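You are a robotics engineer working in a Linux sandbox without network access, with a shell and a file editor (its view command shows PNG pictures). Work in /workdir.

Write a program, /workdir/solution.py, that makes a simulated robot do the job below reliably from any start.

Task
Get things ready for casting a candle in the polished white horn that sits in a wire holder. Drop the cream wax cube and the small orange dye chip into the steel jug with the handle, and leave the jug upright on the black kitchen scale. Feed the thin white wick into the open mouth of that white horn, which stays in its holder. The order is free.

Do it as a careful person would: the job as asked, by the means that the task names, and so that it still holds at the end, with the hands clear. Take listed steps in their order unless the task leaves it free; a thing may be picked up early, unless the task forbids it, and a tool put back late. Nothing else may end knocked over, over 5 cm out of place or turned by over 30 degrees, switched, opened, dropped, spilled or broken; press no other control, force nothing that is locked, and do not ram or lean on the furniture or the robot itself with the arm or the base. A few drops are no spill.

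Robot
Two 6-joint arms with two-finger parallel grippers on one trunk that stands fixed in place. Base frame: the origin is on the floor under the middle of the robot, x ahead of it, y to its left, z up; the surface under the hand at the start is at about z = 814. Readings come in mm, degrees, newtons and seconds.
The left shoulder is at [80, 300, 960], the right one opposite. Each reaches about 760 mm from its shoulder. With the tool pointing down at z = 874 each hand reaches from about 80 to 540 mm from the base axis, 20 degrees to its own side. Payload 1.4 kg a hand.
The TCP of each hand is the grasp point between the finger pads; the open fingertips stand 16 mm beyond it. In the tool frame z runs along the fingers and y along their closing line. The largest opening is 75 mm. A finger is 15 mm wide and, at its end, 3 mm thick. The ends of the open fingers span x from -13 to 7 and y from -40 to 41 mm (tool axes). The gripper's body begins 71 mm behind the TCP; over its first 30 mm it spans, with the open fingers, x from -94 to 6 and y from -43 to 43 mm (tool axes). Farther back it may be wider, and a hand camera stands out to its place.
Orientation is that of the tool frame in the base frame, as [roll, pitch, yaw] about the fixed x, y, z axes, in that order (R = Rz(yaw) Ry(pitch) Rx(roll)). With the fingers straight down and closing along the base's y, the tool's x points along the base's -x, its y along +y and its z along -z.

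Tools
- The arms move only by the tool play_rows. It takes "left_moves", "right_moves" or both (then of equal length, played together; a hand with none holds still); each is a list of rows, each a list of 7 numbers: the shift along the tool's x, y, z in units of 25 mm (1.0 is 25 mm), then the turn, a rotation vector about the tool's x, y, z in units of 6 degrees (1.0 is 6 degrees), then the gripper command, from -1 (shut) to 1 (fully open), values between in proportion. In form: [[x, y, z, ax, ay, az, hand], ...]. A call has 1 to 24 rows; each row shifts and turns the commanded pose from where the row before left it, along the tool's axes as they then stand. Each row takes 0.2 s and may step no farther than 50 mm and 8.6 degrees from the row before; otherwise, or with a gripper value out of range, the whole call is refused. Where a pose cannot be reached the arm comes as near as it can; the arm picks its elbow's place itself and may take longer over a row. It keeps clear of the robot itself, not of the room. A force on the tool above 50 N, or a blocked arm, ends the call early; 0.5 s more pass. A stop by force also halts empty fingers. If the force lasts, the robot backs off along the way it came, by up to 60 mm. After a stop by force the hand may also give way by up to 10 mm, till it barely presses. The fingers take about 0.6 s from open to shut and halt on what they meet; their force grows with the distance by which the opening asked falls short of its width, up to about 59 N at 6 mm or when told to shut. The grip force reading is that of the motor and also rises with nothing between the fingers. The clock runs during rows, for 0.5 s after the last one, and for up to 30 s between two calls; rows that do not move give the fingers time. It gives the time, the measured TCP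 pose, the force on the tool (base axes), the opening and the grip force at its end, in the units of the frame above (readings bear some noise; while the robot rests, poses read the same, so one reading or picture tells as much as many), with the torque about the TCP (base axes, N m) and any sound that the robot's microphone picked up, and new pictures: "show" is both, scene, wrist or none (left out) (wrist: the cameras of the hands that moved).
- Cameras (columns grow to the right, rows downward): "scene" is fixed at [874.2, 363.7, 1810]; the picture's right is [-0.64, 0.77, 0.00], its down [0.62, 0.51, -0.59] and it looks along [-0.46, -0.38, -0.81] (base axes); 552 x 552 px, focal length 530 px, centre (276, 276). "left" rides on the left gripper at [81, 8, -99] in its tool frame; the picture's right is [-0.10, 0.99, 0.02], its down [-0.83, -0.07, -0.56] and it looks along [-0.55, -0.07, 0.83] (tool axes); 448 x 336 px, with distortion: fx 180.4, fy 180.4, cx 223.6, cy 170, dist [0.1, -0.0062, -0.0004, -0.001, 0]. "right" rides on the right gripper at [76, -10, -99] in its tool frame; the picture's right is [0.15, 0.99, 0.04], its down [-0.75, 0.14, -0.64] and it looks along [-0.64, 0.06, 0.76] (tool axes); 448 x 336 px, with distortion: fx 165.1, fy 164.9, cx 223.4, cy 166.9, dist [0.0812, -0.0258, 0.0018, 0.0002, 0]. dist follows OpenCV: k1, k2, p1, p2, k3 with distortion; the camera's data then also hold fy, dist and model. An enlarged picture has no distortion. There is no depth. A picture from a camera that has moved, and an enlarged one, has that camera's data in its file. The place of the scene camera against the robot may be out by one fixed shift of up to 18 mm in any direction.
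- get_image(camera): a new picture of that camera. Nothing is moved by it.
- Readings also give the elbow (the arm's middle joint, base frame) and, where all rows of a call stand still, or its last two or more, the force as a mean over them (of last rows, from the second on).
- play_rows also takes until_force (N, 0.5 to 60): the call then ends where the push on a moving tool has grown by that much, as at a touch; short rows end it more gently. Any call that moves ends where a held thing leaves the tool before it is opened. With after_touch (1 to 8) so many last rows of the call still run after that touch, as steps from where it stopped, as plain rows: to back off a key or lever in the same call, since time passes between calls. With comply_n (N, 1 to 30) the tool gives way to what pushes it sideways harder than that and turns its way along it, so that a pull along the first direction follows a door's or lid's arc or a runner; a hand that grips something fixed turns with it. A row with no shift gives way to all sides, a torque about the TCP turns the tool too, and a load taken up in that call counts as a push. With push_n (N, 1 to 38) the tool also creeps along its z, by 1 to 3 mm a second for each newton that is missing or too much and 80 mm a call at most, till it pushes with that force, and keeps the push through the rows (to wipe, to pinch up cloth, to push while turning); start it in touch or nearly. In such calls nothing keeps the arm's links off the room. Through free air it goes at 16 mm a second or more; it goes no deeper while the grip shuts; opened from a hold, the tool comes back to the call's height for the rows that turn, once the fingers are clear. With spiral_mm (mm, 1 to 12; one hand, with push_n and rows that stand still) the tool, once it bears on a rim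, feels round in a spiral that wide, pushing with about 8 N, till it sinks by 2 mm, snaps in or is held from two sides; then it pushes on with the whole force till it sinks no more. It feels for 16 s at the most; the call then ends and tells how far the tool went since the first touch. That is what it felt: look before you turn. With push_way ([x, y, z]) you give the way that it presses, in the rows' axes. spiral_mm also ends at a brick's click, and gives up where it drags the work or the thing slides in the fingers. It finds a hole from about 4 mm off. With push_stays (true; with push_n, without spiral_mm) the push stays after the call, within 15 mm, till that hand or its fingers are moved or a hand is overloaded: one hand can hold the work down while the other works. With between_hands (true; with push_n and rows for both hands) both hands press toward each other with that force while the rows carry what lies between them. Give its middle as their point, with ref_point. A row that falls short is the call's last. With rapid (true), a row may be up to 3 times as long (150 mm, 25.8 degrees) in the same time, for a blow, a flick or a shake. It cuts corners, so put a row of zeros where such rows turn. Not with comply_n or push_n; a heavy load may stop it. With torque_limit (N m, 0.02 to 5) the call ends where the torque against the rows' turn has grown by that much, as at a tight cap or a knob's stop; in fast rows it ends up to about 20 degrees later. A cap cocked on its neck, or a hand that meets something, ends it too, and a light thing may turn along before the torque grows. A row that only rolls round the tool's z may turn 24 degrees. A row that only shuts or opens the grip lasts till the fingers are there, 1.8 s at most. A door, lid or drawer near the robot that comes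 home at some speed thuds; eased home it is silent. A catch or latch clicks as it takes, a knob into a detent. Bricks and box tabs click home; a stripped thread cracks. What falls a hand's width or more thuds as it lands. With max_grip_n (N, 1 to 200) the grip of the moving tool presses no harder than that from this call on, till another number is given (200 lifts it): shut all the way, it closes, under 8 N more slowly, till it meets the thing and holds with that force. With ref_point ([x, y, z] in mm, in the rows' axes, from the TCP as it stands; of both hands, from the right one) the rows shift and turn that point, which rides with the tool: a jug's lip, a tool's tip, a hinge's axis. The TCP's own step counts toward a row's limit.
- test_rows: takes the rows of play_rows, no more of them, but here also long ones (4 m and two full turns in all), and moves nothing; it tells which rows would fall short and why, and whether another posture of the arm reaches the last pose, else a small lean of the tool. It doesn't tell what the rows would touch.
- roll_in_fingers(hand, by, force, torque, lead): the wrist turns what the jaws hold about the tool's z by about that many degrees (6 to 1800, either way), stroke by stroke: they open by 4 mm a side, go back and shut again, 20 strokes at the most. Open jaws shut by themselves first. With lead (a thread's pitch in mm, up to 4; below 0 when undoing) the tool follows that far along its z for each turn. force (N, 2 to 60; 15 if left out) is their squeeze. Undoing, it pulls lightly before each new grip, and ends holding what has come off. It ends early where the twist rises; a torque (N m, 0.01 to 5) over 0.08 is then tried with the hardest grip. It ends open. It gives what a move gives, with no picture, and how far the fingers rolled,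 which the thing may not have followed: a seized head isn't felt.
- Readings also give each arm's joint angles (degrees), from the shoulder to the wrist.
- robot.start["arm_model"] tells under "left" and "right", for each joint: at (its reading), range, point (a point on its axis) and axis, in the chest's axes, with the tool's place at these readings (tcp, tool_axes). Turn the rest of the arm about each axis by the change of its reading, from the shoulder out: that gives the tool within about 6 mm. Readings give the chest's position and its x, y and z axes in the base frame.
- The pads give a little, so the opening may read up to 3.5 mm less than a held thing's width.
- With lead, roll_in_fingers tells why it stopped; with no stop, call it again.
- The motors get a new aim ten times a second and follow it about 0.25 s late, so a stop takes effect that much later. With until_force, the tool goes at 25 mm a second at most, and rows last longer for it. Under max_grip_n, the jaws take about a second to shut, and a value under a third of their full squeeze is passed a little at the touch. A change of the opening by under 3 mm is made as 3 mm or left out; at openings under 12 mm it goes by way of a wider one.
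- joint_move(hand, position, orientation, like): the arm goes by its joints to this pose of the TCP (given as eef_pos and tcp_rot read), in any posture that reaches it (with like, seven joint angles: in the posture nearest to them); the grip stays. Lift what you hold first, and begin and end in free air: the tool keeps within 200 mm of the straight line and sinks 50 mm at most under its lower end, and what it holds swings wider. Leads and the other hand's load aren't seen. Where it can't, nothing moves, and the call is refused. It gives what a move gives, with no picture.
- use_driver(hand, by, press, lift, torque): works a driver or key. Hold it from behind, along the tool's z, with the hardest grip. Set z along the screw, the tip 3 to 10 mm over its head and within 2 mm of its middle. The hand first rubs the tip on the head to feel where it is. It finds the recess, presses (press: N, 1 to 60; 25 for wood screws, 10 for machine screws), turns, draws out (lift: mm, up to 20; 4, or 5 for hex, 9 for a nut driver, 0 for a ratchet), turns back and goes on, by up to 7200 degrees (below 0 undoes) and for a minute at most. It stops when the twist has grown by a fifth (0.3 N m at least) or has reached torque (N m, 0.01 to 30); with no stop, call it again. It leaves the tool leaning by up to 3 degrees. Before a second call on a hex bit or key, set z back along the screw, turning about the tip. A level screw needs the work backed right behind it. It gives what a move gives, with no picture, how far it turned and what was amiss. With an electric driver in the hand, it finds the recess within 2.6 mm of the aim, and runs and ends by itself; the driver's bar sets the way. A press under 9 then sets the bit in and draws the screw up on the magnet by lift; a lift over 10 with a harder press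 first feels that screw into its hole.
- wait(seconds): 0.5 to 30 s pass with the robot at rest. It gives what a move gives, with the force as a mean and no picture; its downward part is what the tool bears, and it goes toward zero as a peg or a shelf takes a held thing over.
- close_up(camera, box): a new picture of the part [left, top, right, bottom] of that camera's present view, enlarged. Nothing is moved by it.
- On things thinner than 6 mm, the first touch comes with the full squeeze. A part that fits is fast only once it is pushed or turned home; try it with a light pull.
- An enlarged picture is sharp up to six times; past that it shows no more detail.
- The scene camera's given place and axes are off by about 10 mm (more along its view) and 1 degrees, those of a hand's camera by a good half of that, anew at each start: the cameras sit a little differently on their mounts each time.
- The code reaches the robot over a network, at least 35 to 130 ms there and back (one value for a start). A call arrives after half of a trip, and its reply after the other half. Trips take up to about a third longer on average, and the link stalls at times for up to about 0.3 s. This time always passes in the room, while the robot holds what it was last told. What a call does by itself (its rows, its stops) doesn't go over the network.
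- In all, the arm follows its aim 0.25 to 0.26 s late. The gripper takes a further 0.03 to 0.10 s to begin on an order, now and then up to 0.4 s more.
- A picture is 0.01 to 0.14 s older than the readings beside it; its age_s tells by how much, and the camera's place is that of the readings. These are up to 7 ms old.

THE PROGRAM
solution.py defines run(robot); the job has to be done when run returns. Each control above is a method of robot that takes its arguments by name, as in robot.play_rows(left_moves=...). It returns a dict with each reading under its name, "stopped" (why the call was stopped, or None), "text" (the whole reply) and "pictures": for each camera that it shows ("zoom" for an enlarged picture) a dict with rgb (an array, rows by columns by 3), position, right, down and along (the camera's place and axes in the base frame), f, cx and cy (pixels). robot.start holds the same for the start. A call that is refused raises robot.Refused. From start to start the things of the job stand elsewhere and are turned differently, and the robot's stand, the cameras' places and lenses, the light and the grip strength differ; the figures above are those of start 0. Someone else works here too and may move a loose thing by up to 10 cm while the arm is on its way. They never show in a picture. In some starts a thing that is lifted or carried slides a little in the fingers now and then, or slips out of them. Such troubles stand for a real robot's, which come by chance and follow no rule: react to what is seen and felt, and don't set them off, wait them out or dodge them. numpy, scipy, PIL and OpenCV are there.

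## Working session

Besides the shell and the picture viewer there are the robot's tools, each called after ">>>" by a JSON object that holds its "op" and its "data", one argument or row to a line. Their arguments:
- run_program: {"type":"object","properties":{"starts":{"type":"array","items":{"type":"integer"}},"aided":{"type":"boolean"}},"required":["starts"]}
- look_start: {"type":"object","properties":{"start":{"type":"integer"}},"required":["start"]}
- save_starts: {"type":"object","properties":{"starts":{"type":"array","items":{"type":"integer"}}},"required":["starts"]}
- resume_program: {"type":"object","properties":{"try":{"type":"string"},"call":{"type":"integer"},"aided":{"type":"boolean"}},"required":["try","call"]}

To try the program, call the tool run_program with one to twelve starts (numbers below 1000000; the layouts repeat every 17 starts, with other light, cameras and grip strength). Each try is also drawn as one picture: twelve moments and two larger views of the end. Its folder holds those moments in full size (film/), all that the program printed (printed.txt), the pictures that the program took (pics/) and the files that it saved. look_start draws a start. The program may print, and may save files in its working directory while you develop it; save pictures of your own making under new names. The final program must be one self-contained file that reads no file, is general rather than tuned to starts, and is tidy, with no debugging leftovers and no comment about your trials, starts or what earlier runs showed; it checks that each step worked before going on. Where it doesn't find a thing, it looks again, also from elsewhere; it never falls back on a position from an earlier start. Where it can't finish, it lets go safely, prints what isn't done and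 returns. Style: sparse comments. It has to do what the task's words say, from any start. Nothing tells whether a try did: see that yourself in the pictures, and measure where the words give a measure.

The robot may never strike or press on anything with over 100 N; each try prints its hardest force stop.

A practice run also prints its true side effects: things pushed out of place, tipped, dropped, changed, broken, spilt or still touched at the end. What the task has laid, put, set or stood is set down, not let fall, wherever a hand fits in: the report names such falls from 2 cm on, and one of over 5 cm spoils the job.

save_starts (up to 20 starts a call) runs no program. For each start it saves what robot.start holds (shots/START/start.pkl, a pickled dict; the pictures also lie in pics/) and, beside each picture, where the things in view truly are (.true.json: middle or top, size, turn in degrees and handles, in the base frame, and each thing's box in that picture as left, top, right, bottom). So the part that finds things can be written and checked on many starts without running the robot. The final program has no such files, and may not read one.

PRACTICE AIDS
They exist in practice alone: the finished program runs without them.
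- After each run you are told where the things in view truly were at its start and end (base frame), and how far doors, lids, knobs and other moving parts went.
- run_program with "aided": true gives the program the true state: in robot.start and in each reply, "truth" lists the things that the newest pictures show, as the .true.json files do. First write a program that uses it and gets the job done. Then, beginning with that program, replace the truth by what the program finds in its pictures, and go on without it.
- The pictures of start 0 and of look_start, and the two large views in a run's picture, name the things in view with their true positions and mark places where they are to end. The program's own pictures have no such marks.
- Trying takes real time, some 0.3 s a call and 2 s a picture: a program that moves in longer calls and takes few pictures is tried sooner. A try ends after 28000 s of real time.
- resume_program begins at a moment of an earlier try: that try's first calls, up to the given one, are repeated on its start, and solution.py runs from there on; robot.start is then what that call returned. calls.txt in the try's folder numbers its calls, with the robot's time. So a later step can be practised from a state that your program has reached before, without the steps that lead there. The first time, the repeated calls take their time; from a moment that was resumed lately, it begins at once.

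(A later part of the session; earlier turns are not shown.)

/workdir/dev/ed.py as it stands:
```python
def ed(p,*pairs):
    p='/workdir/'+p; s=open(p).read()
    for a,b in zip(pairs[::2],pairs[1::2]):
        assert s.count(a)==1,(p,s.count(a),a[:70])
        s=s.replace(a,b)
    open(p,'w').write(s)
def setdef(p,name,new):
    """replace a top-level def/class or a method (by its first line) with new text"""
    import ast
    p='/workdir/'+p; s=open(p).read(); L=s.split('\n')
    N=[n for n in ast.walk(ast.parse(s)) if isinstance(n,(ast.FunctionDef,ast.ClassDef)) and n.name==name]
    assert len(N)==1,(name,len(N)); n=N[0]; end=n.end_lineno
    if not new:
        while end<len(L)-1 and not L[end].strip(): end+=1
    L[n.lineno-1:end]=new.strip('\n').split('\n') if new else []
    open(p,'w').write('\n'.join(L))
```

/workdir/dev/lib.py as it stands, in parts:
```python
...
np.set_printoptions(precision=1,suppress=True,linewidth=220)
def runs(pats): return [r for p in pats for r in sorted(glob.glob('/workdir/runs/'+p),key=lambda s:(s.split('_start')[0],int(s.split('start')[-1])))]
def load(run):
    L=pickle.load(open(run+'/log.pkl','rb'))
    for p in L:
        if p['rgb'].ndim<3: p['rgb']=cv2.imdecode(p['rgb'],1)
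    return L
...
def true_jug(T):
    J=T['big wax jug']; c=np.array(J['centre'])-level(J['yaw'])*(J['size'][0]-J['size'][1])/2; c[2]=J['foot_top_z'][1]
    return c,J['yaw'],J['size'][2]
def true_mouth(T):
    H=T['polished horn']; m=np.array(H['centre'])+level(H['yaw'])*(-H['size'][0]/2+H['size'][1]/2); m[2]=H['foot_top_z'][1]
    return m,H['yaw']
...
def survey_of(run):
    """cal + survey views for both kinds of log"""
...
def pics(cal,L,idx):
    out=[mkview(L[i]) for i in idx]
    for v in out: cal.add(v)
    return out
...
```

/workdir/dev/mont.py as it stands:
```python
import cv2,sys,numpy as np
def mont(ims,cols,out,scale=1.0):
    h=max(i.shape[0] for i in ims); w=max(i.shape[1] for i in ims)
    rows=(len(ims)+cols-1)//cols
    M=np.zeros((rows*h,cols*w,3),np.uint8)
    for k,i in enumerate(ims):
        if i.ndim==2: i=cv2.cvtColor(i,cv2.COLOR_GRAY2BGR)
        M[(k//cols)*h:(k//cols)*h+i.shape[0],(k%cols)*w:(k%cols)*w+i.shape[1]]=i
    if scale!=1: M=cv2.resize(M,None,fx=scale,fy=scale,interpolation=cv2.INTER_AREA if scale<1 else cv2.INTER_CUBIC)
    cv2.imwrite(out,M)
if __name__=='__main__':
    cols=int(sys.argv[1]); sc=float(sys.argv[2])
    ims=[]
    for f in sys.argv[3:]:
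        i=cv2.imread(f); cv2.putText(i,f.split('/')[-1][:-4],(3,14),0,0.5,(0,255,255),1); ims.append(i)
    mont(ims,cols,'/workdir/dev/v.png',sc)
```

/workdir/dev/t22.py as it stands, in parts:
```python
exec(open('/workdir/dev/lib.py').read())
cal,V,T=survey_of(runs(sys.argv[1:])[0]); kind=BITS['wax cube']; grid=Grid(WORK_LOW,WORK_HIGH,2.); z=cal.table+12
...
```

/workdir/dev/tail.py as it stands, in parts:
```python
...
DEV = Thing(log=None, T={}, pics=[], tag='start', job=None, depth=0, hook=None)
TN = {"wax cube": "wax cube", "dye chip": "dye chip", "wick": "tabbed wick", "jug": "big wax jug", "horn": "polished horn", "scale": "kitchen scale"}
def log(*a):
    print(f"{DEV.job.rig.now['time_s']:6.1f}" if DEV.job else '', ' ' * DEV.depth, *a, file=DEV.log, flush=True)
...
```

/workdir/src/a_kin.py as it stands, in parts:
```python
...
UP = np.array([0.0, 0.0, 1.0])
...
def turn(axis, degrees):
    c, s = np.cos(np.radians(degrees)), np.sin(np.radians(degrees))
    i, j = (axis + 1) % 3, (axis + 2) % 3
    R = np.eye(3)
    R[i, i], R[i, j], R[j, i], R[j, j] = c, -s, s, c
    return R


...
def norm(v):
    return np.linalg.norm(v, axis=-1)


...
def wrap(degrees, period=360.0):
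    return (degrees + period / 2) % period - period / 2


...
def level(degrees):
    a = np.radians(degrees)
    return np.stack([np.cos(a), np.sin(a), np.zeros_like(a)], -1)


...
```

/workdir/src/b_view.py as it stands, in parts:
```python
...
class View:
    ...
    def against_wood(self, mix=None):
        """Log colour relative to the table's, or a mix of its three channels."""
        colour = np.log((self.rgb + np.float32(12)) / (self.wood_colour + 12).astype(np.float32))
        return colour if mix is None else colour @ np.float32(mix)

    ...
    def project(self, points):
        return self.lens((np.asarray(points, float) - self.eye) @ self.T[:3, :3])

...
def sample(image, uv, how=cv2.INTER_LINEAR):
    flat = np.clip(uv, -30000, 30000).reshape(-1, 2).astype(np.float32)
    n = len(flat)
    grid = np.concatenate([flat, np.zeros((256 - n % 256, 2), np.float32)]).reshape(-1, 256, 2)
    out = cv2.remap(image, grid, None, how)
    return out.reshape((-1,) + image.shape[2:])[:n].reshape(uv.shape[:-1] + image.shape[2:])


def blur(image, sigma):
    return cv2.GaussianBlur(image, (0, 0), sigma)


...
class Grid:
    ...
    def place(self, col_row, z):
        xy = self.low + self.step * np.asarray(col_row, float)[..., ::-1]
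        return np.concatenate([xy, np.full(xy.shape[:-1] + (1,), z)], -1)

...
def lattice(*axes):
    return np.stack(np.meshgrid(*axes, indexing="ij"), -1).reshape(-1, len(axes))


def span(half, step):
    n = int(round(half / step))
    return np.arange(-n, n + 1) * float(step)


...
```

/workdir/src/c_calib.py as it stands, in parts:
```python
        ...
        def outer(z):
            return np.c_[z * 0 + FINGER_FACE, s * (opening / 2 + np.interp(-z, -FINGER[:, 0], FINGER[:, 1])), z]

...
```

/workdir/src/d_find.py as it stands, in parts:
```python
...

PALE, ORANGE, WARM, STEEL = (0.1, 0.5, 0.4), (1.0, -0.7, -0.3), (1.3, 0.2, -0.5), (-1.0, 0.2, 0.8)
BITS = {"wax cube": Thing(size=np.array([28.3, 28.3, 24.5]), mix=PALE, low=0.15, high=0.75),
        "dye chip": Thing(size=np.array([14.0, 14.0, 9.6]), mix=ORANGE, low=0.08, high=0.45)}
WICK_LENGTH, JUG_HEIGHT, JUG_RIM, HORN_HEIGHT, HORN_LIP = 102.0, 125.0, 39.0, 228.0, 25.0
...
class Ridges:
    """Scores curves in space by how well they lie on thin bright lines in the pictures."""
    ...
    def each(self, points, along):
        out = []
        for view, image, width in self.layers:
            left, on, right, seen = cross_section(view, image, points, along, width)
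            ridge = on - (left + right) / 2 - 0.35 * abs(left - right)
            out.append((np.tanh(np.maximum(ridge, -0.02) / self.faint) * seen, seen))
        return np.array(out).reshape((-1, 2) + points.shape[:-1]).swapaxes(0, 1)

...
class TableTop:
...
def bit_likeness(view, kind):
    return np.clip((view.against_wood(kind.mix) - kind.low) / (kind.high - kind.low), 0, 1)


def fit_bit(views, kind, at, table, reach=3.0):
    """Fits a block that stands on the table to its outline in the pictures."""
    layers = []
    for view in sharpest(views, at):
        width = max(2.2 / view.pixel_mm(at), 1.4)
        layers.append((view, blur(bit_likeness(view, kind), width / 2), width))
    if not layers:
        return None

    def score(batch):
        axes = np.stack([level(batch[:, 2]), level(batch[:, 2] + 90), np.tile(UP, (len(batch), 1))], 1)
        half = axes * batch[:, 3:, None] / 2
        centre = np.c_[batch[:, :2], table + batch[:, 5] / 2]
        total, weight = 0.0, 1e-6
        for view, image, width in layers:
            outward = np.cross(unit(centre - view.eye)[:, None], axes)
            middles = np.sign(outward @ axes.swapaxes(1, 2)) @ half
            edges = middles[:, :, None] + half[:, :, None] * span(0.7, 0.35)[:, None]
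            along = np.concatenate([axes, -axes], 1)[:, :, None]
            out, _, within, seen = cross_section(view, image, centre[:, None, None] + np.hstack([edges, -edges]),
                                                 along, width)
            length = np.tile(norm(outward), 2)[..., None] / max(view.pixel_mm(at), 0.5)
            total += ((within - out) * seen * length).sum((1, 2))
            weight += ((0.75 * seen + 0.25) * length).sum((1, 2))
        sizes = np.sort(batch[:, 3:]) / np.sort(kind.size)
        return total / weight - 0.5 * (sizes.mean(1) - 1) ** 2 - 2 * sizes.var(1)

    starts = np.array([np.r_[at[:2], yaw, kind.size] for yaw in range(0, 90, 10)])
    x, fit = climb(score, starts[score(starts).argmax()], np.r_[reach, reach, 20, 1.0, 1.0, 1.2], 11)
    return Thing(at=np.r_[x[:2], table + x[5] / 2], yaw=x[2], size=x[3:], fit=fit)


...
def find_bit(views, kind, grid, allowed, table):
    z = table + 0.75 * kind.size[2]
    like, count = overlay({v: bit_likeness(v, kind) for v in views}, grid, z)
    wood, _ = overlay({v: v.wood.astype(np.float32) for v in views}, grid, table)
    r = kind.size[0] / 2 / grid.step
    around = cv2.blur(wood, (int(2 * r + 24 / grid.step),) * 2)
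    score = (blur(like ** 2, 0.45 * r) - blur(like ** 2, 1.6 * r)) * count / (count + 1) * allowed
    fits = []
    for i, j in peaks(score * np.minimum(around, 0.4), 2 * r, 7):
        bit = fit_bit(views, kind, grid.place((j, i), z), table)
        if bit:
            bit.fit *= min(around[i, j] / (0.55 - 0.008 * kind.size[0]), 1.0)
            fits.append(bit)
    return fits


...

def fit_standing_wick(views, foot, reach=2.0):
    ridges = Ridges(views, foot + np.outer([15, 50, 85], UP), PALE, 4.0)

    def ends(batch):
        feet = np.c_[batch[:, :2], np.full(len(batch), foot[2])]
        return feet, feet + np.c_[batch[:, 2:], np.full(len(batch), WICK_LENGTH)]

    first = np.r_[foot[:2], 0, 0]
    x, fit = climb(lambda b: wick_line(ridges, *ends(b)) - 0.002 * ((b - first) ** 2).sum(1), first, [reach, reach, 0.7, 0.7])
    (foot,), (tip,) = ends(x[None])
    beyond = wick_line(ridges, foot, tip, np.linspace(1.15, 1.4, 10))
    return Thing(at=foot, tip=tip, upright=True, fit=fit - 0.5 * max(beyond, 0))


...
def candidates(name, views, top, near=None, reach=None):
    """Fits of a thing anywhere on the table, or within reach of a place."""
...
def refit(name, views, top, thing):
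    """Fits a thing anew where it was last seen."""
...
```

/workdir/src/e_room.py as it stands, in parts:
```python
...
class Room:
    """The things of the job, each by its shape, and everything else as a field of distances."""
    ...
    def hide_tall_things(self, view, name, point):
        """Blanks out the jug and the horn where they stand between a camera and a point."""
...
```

View /workdir/dev/v.png

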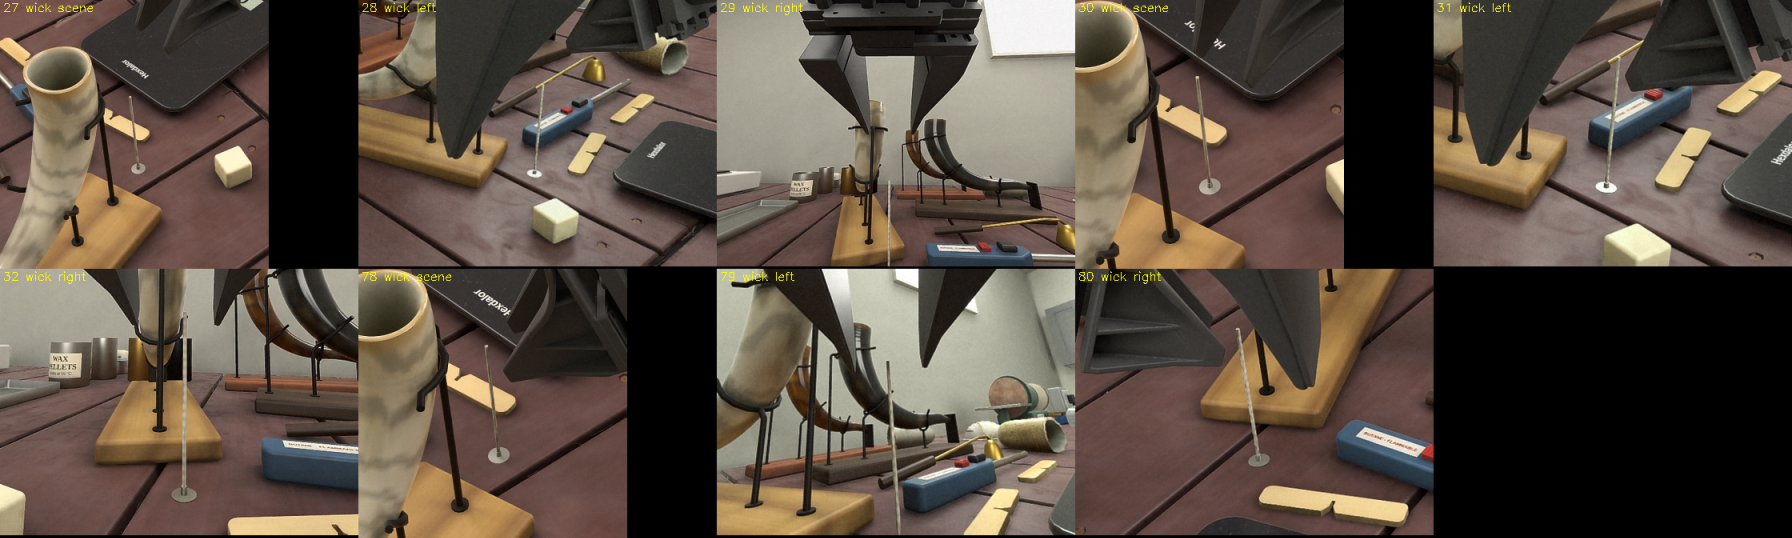

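```bash
cd /workdir && grep -B3 -A3 "fit 0.03" runs/008_start2/log.txt | cut -c1-180; cat > dev/t23.py <<'EOF'
# replay of all glances: true fit / fit when displaced / best false candidate
exec(open('/workdir/dev/lib.py').read())
import re
TN = {"wax cube": "wax cube", "dye chip": "dye chip", "wick": "tabbed wick", "jug": "big wax jug", "horn": "polished horn", "scale": "kitchen scale"}
def looks(run,name):
    for l in open(run+'/log.txt'):
        m=re.search(r'refit '+name+r' ([slr]{1,3}) pic (\d+) \[([^\]]*)\] fit (\S+)',l)
        if m and float(m[4])>.2: yield range(int(m[2])-len(m[1]),int(m[2])),np.array(m[3].split(),float)
name=sys.argv[1]
for run in runs(sys.argv[2:]):
    cal,V,T=survey_of(run); L=load(run); top=TableTop(V,cal.table); out=[]; room=Room()
    def tall(T): room.things={'jug':Thing(at=true_jug(T)[0]),'horn':Thing(at=true_mouth(V[-1].truth)[0])}
    tall(T); F=sorted(candidates(name,[room.hide_tall_things(v,name,None) for v in V],top),key=lambda t:-t.fit)
    out.append(f"S {F[0].fit:.2f}/{max([t.fit for t in F if norm(t.at-F[0].at)>10],default=0):.2f} e{norm((F[0].at-T[TN[name]]['centre'])[:2]):.1f}")
    for idx,at in list(looks(run,name))[:4]:
        W=pics(cal,L,idx); tt=W[-1].truth; tall(tt); W=[room.hide_tall_things(v,name,at) for v in W]; P=np.array(tt[TN[name]]['centre'])
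        th=lambda d:Thing(**{**vars(F[0]),'at':at+d})
        r=refit(name,W,top,th(np.array([1.5,-1.5,0]))); off=max(refit(name,W,top,th(d*level(a))).fit for a in range(0,360,60) for d in (30,))
        C=candidates(name,W,top,at+[40,-40,0],125)
        y=f" y{wrap(r.yaw-tt[name]['yaw'],90):.0f}" if name in BITS else ''
        out.append(f"{r.fit:.2f}/{off:.2f} e{norm((r.at-P)[:2]):.1f}{y} c{max([t.fit for t in C if norm((t.at-at)[:2])<10],default=0):.2f}/{max([t.fit for t in C if norm((t.at-at)[:2])>10],default=0):.2f}")
    print(run[-2:],' | '.join(out).replace('0.','.'))
EOF
cat > dev/par.sh <<'EOF'
#!/bin/bash
# usage: [R=008] par.sh script [args] : runs on the sets of one batch in two halves
R=${R:-008}
python "$@" "${R}_start*[02468]" > /tmp/a.txt 2>&1 &
python "$@" "${R}_start*[13579]" > /tmp/b.txt 2>&1
wait; cat /tmp/a.txt /tmp/b.txt
EOF
python - <<'EOF'
import sys; sys.path.insert(0,'/workdir/dev')
from ed import *
setdef('src/d_find.py','fit_standing_wick','''
def fit_standing_wick(views, foot):
    """Each camera may be out by a few millimetres, and one alone does not count for much."""
    ridges = Ridges(views, foot + np.outer([15, 50, 85], UP), PALE, 4.0)
    moves = lattice(span(9, 0.75), span(9, 0.75), [0]).reshape(25, 25, 3)
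    heights = WICK_LENGTH * np.r_[np.linspace(0.12, 0.95, 22), np.linspace(1.15, 1.35, 6), np.linspace(-0.35, -0.15, 6)]
    ridge, seen = ridges.each(foot + moves[:, :, None] + np.outer(heights, UP), UP)
    lines = ridge[..., :22].mean(-1) - np.maximum(ridge[..., 22:].mean(-1) - 0.1, 0)
    slack = -0.015 * norm(moves[None, 7:-7, 7:-7]) ** 2
    score = ndimage.grey_dilation(lines, structure=slack).sum(0) / max(seen[:, 12, 12, :22].mean(-1).sum(), 2.4)
    i, j = np.unravel_index((score - 0.001 * norm(moves) ** 2).argmax(), score.shape)
    return Thing(at=foot + moves[i, j], tip=foot + moves[i, j] + WICK_LENGTH * UP, upright=True, fit=score[i, j])
''')
ed('src/d_find.py','''        layers.append((view, blur(bit_likeness(view, kind), width / 2), width))
    if not layers:
        return None
''','''        layers.append((view, blur(view.against_wood(kind.outline), width / 2), width))
''','''            total += ((within - out) * seen * length).sum((1, 2))
''','''            total += (np.tanh((within - out) / kind.high * 2) * seen * length).sum((1, 2))
''','''    return Thing(at=np.r_[x[:2], table + x[5] / 2], yaw=x[2], size=x[3:], fit=fit)
''','''    face = np.r_[x[:2], table + x[5]] + lattice([-0.3, 0, 0.3], [-0.3, 0, 0.3], [0]) * x[3:] @ turn(2, x[2]).T
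    likeness = np.median([sample(bit_likeness(view, kind), view.project(face)).mean() for view, _, _ in layers] or [0])
    return Thing(at=np.r_[x[:2], table + x[5] / 2], yaw=x[2], size=x[3:], fit=fit * min(likeness / 0.6, 1.0))
''','mix=PALE, low=0.15','mix=PALE, outline=CREAM, low=0.15','mix=ORANGE, low','mix=ORANGE, outline=ORANGE, low',
'PALE, ORANGE, WARM, STEEL = (0.1, 0.5, 0.4), (1.0, -0.7, -0.3), (1.3, 0.2, -0.5), (-1.0, 0.2, 0.8)','PALE, ORANGE, WARM, CREAM = (0.1, 0.5, 0.4), (1.0, -0.7, -0.3), (1.3, 0.2, -0.5), (-1.0, 2.0, 0.0)',
'''        bit = fit_bit(views, kind, grid.place((j, i), z), table)
        if bit:
            bit.fit *= min(around[i, j] / (0.55 - 0.008 * kind.size[0]), 1.0)
            fits.append(bit)
''','''        fits.append(fit_bit(views, kind, grid.place((j, i), z), table))
        fits[-1].fit *= min(around[i, j] / (0.55 - 0.008 * kind.size[0]), 1.0)
''')
EOF
export R='00[78]'; dev/par.sh dev/t23.py wick;  dev/par.sh dev/t23.py 'wax cube'; dev/par.sh dev/t23.py 'dye chip'
```

```text
  90.6   jaws 0 -> 27.6 17.3 call 70
  93.2   drop left at [390.4 178.9 916.3] t22 off0 o39 room12 cost0
  96.2   travel left [390.3 178.8 975.3] lag [-0.1 -0.1 -1. ] open 27.6
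  96.2   refit jug slr pic 46 [394.1 175.7 915.8] fit 0.03 err [-80.5  41.4  -1.2] dyaw 172
  96.2   cands jug slr [474.4 129.7 915.2] fit 0.53 err [-0.2 -4.6 -1.8] dyaw 2 | [452.7  80.  937.4] fit 0.24 err [-21.9 -54.3  20.4] dyaw 29
  96.2   drop left at [471.4 131.  914.3] t22 off0 o39 room12 cost0
  99.0   travel left [470.9 131.2 972.9] lag [-0.5  0.3 -1.4] open 27.6
t0 S .82/.27 e.0 | .91/.38 e1.3 c.90/.38 | .21/.23 e1.6 c.23/.25 | .89/.38 e1.4 c.88/.42 | .20/.23 e6.8 c.20/.27
t2 S .84/.49 e1.2 | .86/.33 e.4 c.86/.33 | .82/.42 e1.2 c.82/.37
t4 S .80/.35 e1.3 | .69/.40 e1.4 c.69/.35 | .62/.44 e3.2 c.61/.42
t6 S .95/.27 e.8 | .75/.28 e1.0 c.75/.33 | .81/.26 e.4 c.80/.27
t8 S .89/.25 e.8 | .81/.42 e.2 c.81/.36 | .80/.34 e1.8 c.79/.46
10 S .78/.31 e1.5 | .65/.53 e1.3 c.66/.35 | .61/.50 e2.1 c.62/.52 | .54/.39 e1.7 c.54/.37 | .56/.37 e1.9 c.56/.42
12 S .88/.34 e1.6 | .78/.36 e1.7 c.78/.31 | .75/.28 e1.2 c.74/.28
14 S .86/.20 e.5 | .81/.29 e3.7 c.80/.13 | .76/.29 e3.5 c.76/.00
16 S .88/.18 e.0 | .85/.25 e.5 c.86/.33 | .84/.28 e.8 c.85/.25
t1 S .79/.26 e1.0 | .88/.37 e1.1 c.87/.38 | .40/.38 e1.5 c.40/.37
t3 S .96/.24 e1.0 | .94/.30 e2.0 c.94/.37 | .36/.35 e2.5 c.00/.37
t9 S .86/.12 e3.0 | .96/.38 e.9 c.96/.42 | .32/.25 e4.2 c.33/.32
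t5 S .85/.32 e1.5 | .94/.34 e2.4 c.94/.44 | .85/.33 e2.1 c.85/.46
t7 S .87/.24 e1.6 | .80/.34 e2.1 c.80/.42 | .85/.50 e3.4 c.84/.43
11 S .87/.22 e1.6 | .99/.32 e2.9 c.99/.28 | .95/.35 e2.2 c.95/.33
13 S .84/.13 e.9 | .69/.31 e.1 c.69/.21 | .70/.29 e.5 c.70/.44
t0 S .76/.53 e2.8 | .81/.32 e2.2 y-5 c.90/.12 | .86/.43 e7.7 y-3 c.87/.27
t2 S .86/.46 e2.0 | .57/.21 e4.4 y-11 c.59/.17 | .69/.42 e1.1 y-8 c.70/.00
t4 S .69/.47 e.7 | .81/.28 e1.4 y-6 c.77/.00 | .81/.21 e2.6 y-4 c.77/.00
t6 S .72/.60 e.2 | .77/.19 e.4 y2 c.78/.00 | .74/.25 e.4 y3 c.75/.00
t8 S .70/.54 e1.6 | .70/.25 e2.7 y4 c.69/.00 | .64/.53 e6.5 y-0 c.64/.00
10 S .75/.47 e3.0 | .78/.31 e2.4 y-3 c.82/.35 | .76/.28 e1.4 y-4 c.77/.34
12 S .67/.54 e2.0 | .68/.28 e2.4 y5 c.65/.00 | .72/.22 e2.1 y2 c.73/.00
14 S .69/.47 e3.0 | .71/.29 e.9 y5 c.70/.00 | .73/.34 e1.5 y-0 c.72/.00
16 S .68/.54 e1.3 | .63/.22 e1.8 y5 c.64/.00 | .67/.27 e3.0 y10 c.66/.42
t1 S .87/.47 e3.2 | .69/.33 e2.3 y-0 c.69/.00 | .86/.47 e1.5 y3 c.86/.00
t3 S .75/.50 e.6 | .80/.28 e.3 y-0 c.80/.00 | .83/.36 e2.0 y-3 c.82/.00
t9 S .75/.31 e1.3 | .70/.33 e.4 y3 c.67/.54 | .86/.28 e2.5 y-0 c.87/.37
t5 S .71/.49 e2.2 | .59/.29 e1.7 y4 c.56/.00 | .65/.30 e2.0 y0 c.62/.00
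t7 S .74/.39 e2.2 | .74/.26 e2.0 y5 c.75/.00 | .74/.24 e2.7 y7 c.75/.00
11 S .73/.52 e2.3 | .74/.22 e.9 y6 c.73/.41 | .73/.30 e1.1 y5 c.74/.33
13 S .71/.53 e.5 | .70/.22 e1.3 y2 c.73/.00 | .66/.26 e1.5 y-1 c.67/.00
t0 S .94/.00 e1.0 | .91/.00 e2.7 y-13 c.95/.00 | .93/.00 e3.5 y-18 c.90/.00
t2 S .83/.39 e2.3 | .85/.00 e4.2 y-4 c.87/.00 | .85/.85 e3.2 y9 c.84/.00
t4 S .90/.00 e1.0 | .87/.00 e3.8 y10 c.93/.00 | .89/.00 e3.8 y10 c.86/.00
t6 S .85/.00 e2.2 | .89/.00 e1.7 y-25 c.93/.00 | .92/.00 e1.2 y2 c.94/.00
t8 S .80/.00 e.7 | .91/.00 e1.6 y12 c.92/.00 | .80/.00 e1.6 y12 c.76/.00
10 S .93/.47 e1.4 | .94/.00 e2.5 y10 c.97/.00 | .89/.00 e2.5 y10 c.85/.00
12 S .87/.00 e2.2 | .86/.00 e.7 y-15 c.87/.00 | .83/.77 e1.3 y-30 c.84/.00
14 S .80/.00 e.4 | .86/.00 e2.4 y17 c.89/.00 | .86/.00 e1.0 y-8 c.88/.00
16 S .85/.38 e.8 | .82/.00 e1.8 y5 c.83/.00 | .77/.00 e2.7 y13 c.80/.00
t1 S .87/.00 e2.1 | .77/.00 e2.9 y21 c.77/.00 | .94/.60 e4.8 y22 c.95/.00
t3 S .89/.00 e2.2 | .80/.00 e1.3 y2 c.79/.00 | .95/.00 e5.7 y14 c.95/.00
t9 S .87/.00 e2.0 | .86/.00 e2.8 y14 c.87/.00 | .95/.01 e2.1 y-19 c.93/.00
t5 S .94/.00 e1.4 | .88/.00 e2.5 y-5 c.94/.00 | .87/.00 e2.0 y3 c.87/.00
t7 S .81/.00 e.0 | .79/.00 e2.4 y1 c.79/.00 | .83/.03 e1.9 y4 c.84/.00
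11 S .88/.00 e2.0 | .85/.00 e1.9 y-22 c.82/.00 | .82/.00 e1.3 y3 c.81/.00
13 S .81/.00 e2.2 | .87/.00 e1.4 y25 c.90/.00 | .87/.00 e.7 y14 c.88/.00
```

```bash
cd /workdir
cat > dev/t24.py <<'EOF'
exec(open('/workdir/dev/lib.py').read())
np.set_printoptions(precision=2)
for run,sets in (('008_start10',([27,28,29],[30,31,32],[75,76,77],[78,79,80])),('008_start4',([30,31,32],)),('008_start13',([27,28,29],))):
    run='/workdir/runs/'+run; cal,V,T=survey_of(run); L=load(run); foot=np.r_[T['tabbed wick']['centre'][:2],cal.table]
    for idx in sets:
        W=pics(cal,L,idx); o=[]
        for mix,mm in ((PALE,4.0),(CREAM,4.0),(CREAM,3.0)):
            r=Ridges(W,foot+np.outer([15,50,85],UP),mix,mm); moves=lattice(span(6,.5),span(6,.5),[0])
            h=WICK_LENGTH*np.r_[np.linspace(0.12,0.95,22),np.linspace(1.15,1.35,6),np.linspace(-0.35,-0.15,6)]
            ridge,seen=r.each(foot+moves[:,None]+np.outer(h,UP),UP); l=ridge[...,:22].mean(-1); k=l.argmax(1); n=np.arange(len(k))
            o.append(l.max(1))
        print([v.camera[0] for v,_,_ in r.layers],*o,'seen',seen[n,k,:22].mean(-1),'beyond',ridge[n,k,22:].mean(-1))
EOF
python dev/t24.py; sed -n '/^def fit_bit/,/^def best_of/p' src/d_find.py
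```

```text
['r', 'l', 's'] [0.82 0.71 0.5 ] [0.85 0.75 0.61] [0.85 0.78 0.63] seen [0.91 1.   1.  ] beyond [-0.02 -0.11 -0.08]
['r', 'l', 's'] [0.8  0.62 0.5 ] [0.82 0.7  0.61] [0.85 0.76 0.63] seen [1. 1. 1.] beyond [ 0.02 -0.09  0.03]
['r', 's'] [0.94 0.37] [0.95 0.56] [0.97 0.6 ] seen [1. 1.] beyond [0.01 0.05]
['l', 'r', 's'] [0.59 0.93 0.22] [0.64 0.95 0.48] [0.7  0.97 0.56] seen [1. 1. 1.] beyond [ 0.01  0.03 -0.01]
['l', 'r', 's'] [0.91 0.89 0.24] [0.93 0.92 0.27] [0.92 0.93 0.22] seen [1.   0.95 1.  ] beyond [ 0.49 -0.07 -0.07]
['l', 's'] [0.73 1.  ] [0.73 1.  ] [0.76 1.  ] seen [0.86 1.  ] beyond [-0.03  0.02]
def fit_bit(views, kind, at, table, reach=3.0):
    """Fits a block that stands on the table to its outline in the pictures."""
    layers = []
    for view in sharpest(views, at):
        width = max(2.2 / view.pixel_mm(at), 1.4)
        layers.append((view, blur(view.against_wood(kind.outline), width / 2), width))

    def score(batch):
        axes = np.stack([level(batch[:, 2]), level(batch[:, 2] + 90), np.tile(UP, (len(batch), 1))], 1)
        half = axes * batch[:, 3:, None] / 2
        centre = np.c_[batch[:, :2], table + batch[:, 5] / 2]
        total, weight = 0.0, 1e-6
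        for view, image, width in layers:
            outward = np.cross(unit(centre - view.eye)[:, None], axes)
            middles = np.sign(outward @ axes.swapaxes(1, 2)) @ half
            edges = middles[:, :, None] + half[:, :, None] * span(0.7, 0.35)[:, None]
            along = np.concatenate([axes, -axes], 1)[:, :, None]
            out, _, within, seen = cross_section(view, image, centre[:, None, None] + np.hstack([edges, -edges]),
                                                 along, width)
            length = np.tile(norm(outward), 2)[..., None] / max(view.pixel_mm(at), 0.5)
            total += (np.tanh((within - out) / kind.high * 2) * seen * length).sum((1, 2))
            weight += ((0.75 * seen + 0.25) * length).sum((1, 2))
        sizes = np.sort(batch[:, 3:]) / np.sort(kind.size)
        return total / weight - 0.5 * (sizes.mean(1) - 1) ** 2 - 2 * sizes.var(1)

    starts = np.array([np.r_[at[:2], yaw, kind.size] for yaw in range(0, 90, 10)])
    x, fit = climb(score, starts[score(starts).argmax()], np.r_[reach, reach, 20, 1.0, 1.0, 1.2], 11)
    face = np.r_[x[:2], table + x[5]] + lattice([-0.3, 0, 0.3], [-0.3, 0, 0.3], [0]) * x[3:] @ turn(2, x[2]).T
    likeness = np.median([sample(bit_likeness(view, kind), view.project(face)).mean() for view, _, _ in layers] or [0])
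    return Thing(at=np.r_[x[:2], table + x[5] / 2], yaw=x[2], size=x[3:], fit=fit * min(likeness / 0.6, 1.0))


def best_of(things, least):
```

```bash
cd /workdir && python - <<'EOF'
import sys; sys.path.insert(0,'/workdir/dev')
from ed import *
ed('src/d_find.py','Ridges(views, foot + np.outer([15, 50, 85], UP), PALE, 4.0)','Ridges(views, foot + np.outer([30, 65, 90], UP), CREAM, 3.3)',
'np.tanh((within - out) / kind.high * 2)','np.tanh((within - out) / kind.high)')
ed('dev/t23.py',"[slr]{1,3}","[slr]{2,3}")
EOF
export R='00[78]'; dev/par.sh dev/t23.py wick | cut -c1-90 > /tmp/1;  dev/par.sh dev/t23.py 'wax cube' > /tmp/2; dev/par.sh dev/t23.py 'dye chip' > /tmp/3; cat /tmp/1 /tmp/2 /tmp/3
```

```text
t0 S .86/.29 e.0 | .99/.40 e1.3 c.98/.37 | .98/.40 e1.4 c.97/.53 | .99/.42 e.6 c.98/.52 | 
t2 S .85/.45 e1.2 | .88/.34 e.8 c.87/.30 | .83/.45 e1.0 c.83/.39
t4 S .82/.39 e1.3 | .70/.42 e2.2 c.71/.36 | .66/.38 e2.0 c.64/.39
t6 S .96/.28 e.8 | .76/.29 e1.0 c.76/.32 | .82/.28 e.6 c.82/.29
t8 S .93/.24 e.8 | .96/.40 e1.9 c.82/.40 | .84/.34 e1.8 c.84/.41
10 S .81/.30 e1.5 | .74/.54 e1.3 c.75/.34 | .72/.51 e1.4 c.72/.54 | .82/.41 e1.7 c.82/.41 
12 S .94/.38 e2.2 | .94/.37 e2.3 c.94/.32 | .77/.30 e1.8 c.78/.30
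14 S .88/.19 e.2 | .83/.29 e2.6 c.83/.16 | .79/.33 e3.0 c.79/.00
16 S .89/.17 e.0 | .89/.25 e.5 c.89/.32 | .88/.28 e.5 c.88/.29
t1 S .81/.26 e1.0 | .93/.38 e1.1 c.92/.37
t3 S .97/.23 e1.0 | .96/.31 e2.0 c.96/.40
t9 S .88/.12 e3.0 | .98/.40 e.9 c.98/.42
t5 S .88/.32 e1.5 | .98/.37 e2.4 c.98/.37 | .89/.34 e2.3 c.89/.37
t7 S .90/.22 e2.2 | .99/.49 e2.6 c.99/.43 | .90/.52 e4.1 c.90/.39
11 S .89/.23 e1.6 | 1.00/.32 e2.3 c1.00/.31 | .96/.36 e2.2 c.96/.35
13 S .84/.14 e.9 | .70/.35 e.1 c.71/.22 | .71/.29 e1.3 c.71/.45
t0 S .55/.37 e2.8 | .64/.28 e2.2 y-5 c.72/.10
t2 S .65/.30 e2.0 | .45/.16 e3.9 y-11 c.45/.10 | .53/.32 e1.7 y-10 c.55/.00
t4 S .59/.35 e.8 | .68/.24 e1.2 y-4 c.66/.00 | .68/.17 e1.6 y-3 c.67/.00
t6 S .59/.40 e.6 | .64/.19 e.3 y1 c.64/.00 | .60/.21 e.6 y3 c.61/.00
t8 S .57/.39 e1.0 | .57/.15 e2.6 y0 c.56/.00 | .52/.42 e6.1 y2 c.54/.00
10 S .58/.35 e3.0 | .63/.25 e2.6 y9 c.68/.24 | .64/.29 e1.0 y-3 c.65/.24
12 S .48/.37 e2.0 | .51/.18 e1.9 y4 c.47/.00 | .56/.18 e1.5 y1 c.56/.00
14 S .56/.34 e1.2 | .58/.23 e1.1 y4 c.55/.00 | .57/.22 e1.3 y3 c.58/.00
16 S .53/.34 e1.3 | .49/.17 e1.8 y3 c.49/.00 | .50/.21 e2.7 y11 c.50/.31
t1 S .67/.28 e3.2 | .51/.24 e2.1 y1 c.51/.00
t3 S .64/.35 e.3 | .70/.23 e.4 y-1 c.70/.00
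t9 S .61/.23 e1.7 | .49/.23 e.9 y-5 c.51/.48
t5 S .52/.33 e2.2 | .42/.19 e1.6 y4 c.42/.00 | .47/.11 e2.2 y-2 c.50/.00
t7 S .62/.31 e2.5 | .59/.13 e2.4 y4 c.58/.00 | .58/.14 e2.5 y9 c.58/.00
11 S .60/.40 e2.1 | .60/.21 e1.7 y2 c.61/.28 | .61/.22 e1.3 y3 c.61/.23
13 S .58/.39 e.3 | .57/.17 e.8 y2 c.56/.00 | .52/.22 e1.5 y-4 c.53/.00
t0 S .74/.00 e1.0 | .71/.00 e2.7 y-13 c.78/.00
t2 S .61/.22 e2.3 | .67/.00 e3.8 y2 c.68/.00 | .72/.67 e3.7 y2 c.72/.00
t4 S .67/.00 e1.0 | .69/.00 e1.8 y5 c.74/.00 | .71/.00 e3.8 y10 c.72/.00
t6 S .59/.00 e2.2 | .67/.00 e1.7 y-25 c.72/.00 | .73/.00 e1.0 y-9 c.74/.00
t8 S .57/.00 e.6 | .70/.00 e1.6 y12 c.72/.00 | .62/.00 e1.6 y12 c.60/.00
10 S .77/.29 e1.4 | .77/.00 e2.5 y10 c.82/.00 | .74/.00 e2.5 y10 c.72/.00
12 S .67/.00 e1.1 | .70/.00 e.4 y-11 c.70/.00 | .70/.16 e.4 y-5 c.71/.00
14 S .57/.00 e.6 | .64/.00 e2.4 y17 c.68/.00 | .68/.00 e1.1 y-4 c.67/.00
16 S .64/.23 e.7 | .65/.00 e1.8 y-1 c.65/.00 | .66/.00 e3.3 y14 c.67/.00
t1 S .63/.00 e2.5 | .59/.00 e2.3 y10 c.58/.00
t3 S .68/.00 e2.2 | .64/.00 e.6 y-1 c.65/.00
t9 S .62/.00 e2.0 | .73/.00 e2.6 y-0 c.73/.00
t5 S .72/.00 e1.4 | .70/.00 e2.7 y8 c.76/.00 | .73/.00 e1.7 y6 c.71/.00
t7 S .58/.00 e1.5 | .62/.01 e2.1 y3 c.62/.00 | .65/.01 e2.3 y5 c.65/.00
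11 S .61/.00 e2.0 | .64/.00 e1.6 y1 c.64/.00 | .63/.00 e1.4 y2 c.63/.00
13 S .61/.00 e1.0 | .68/.00 e.5 y8 c.70/.00 | .72/.00 e.5 y1 c.73/.00
```

```bash
cd /workdir && ls && wc -l src/*.py && cat dev/mk.sh && ls runs
```

```text
dev
pics
runs
shots
solution.py
src
start0
  131 src/a_kin.py
  175 src/b_view.py
  301 src/c_calib.py
  360 src/d_find.py
  132 src/e_room.py
  166 src/f_rig.py
  233 src/g_plan.py
  314 src/h_job.py
 1812 total
#!/bin/bash
cd /workdir; cat src/*.py > solution.py; for f in "$@"; do cat dev/$f.py >> solution.py; done; python -c "import solution" && wc -l solution.py; rm -rf __pycache__
002_start0
003_start0
003_start5
003_start9
004_start13
004_start7
005_start0
005_start1
005_start10
005_start11
005_start15
005_start2
005_start3
005_start4
005_start5
005_start6
005_start8
005_start9
006_start12
006_start14
006_start16
007_start0
007_start1
007_start3
007_start9
008_start10
008_start11
008_start12
008_start13
008_start14
008_start16
008_start2
008_start4
008_start5
008_start6
008_start7
008_start8
```

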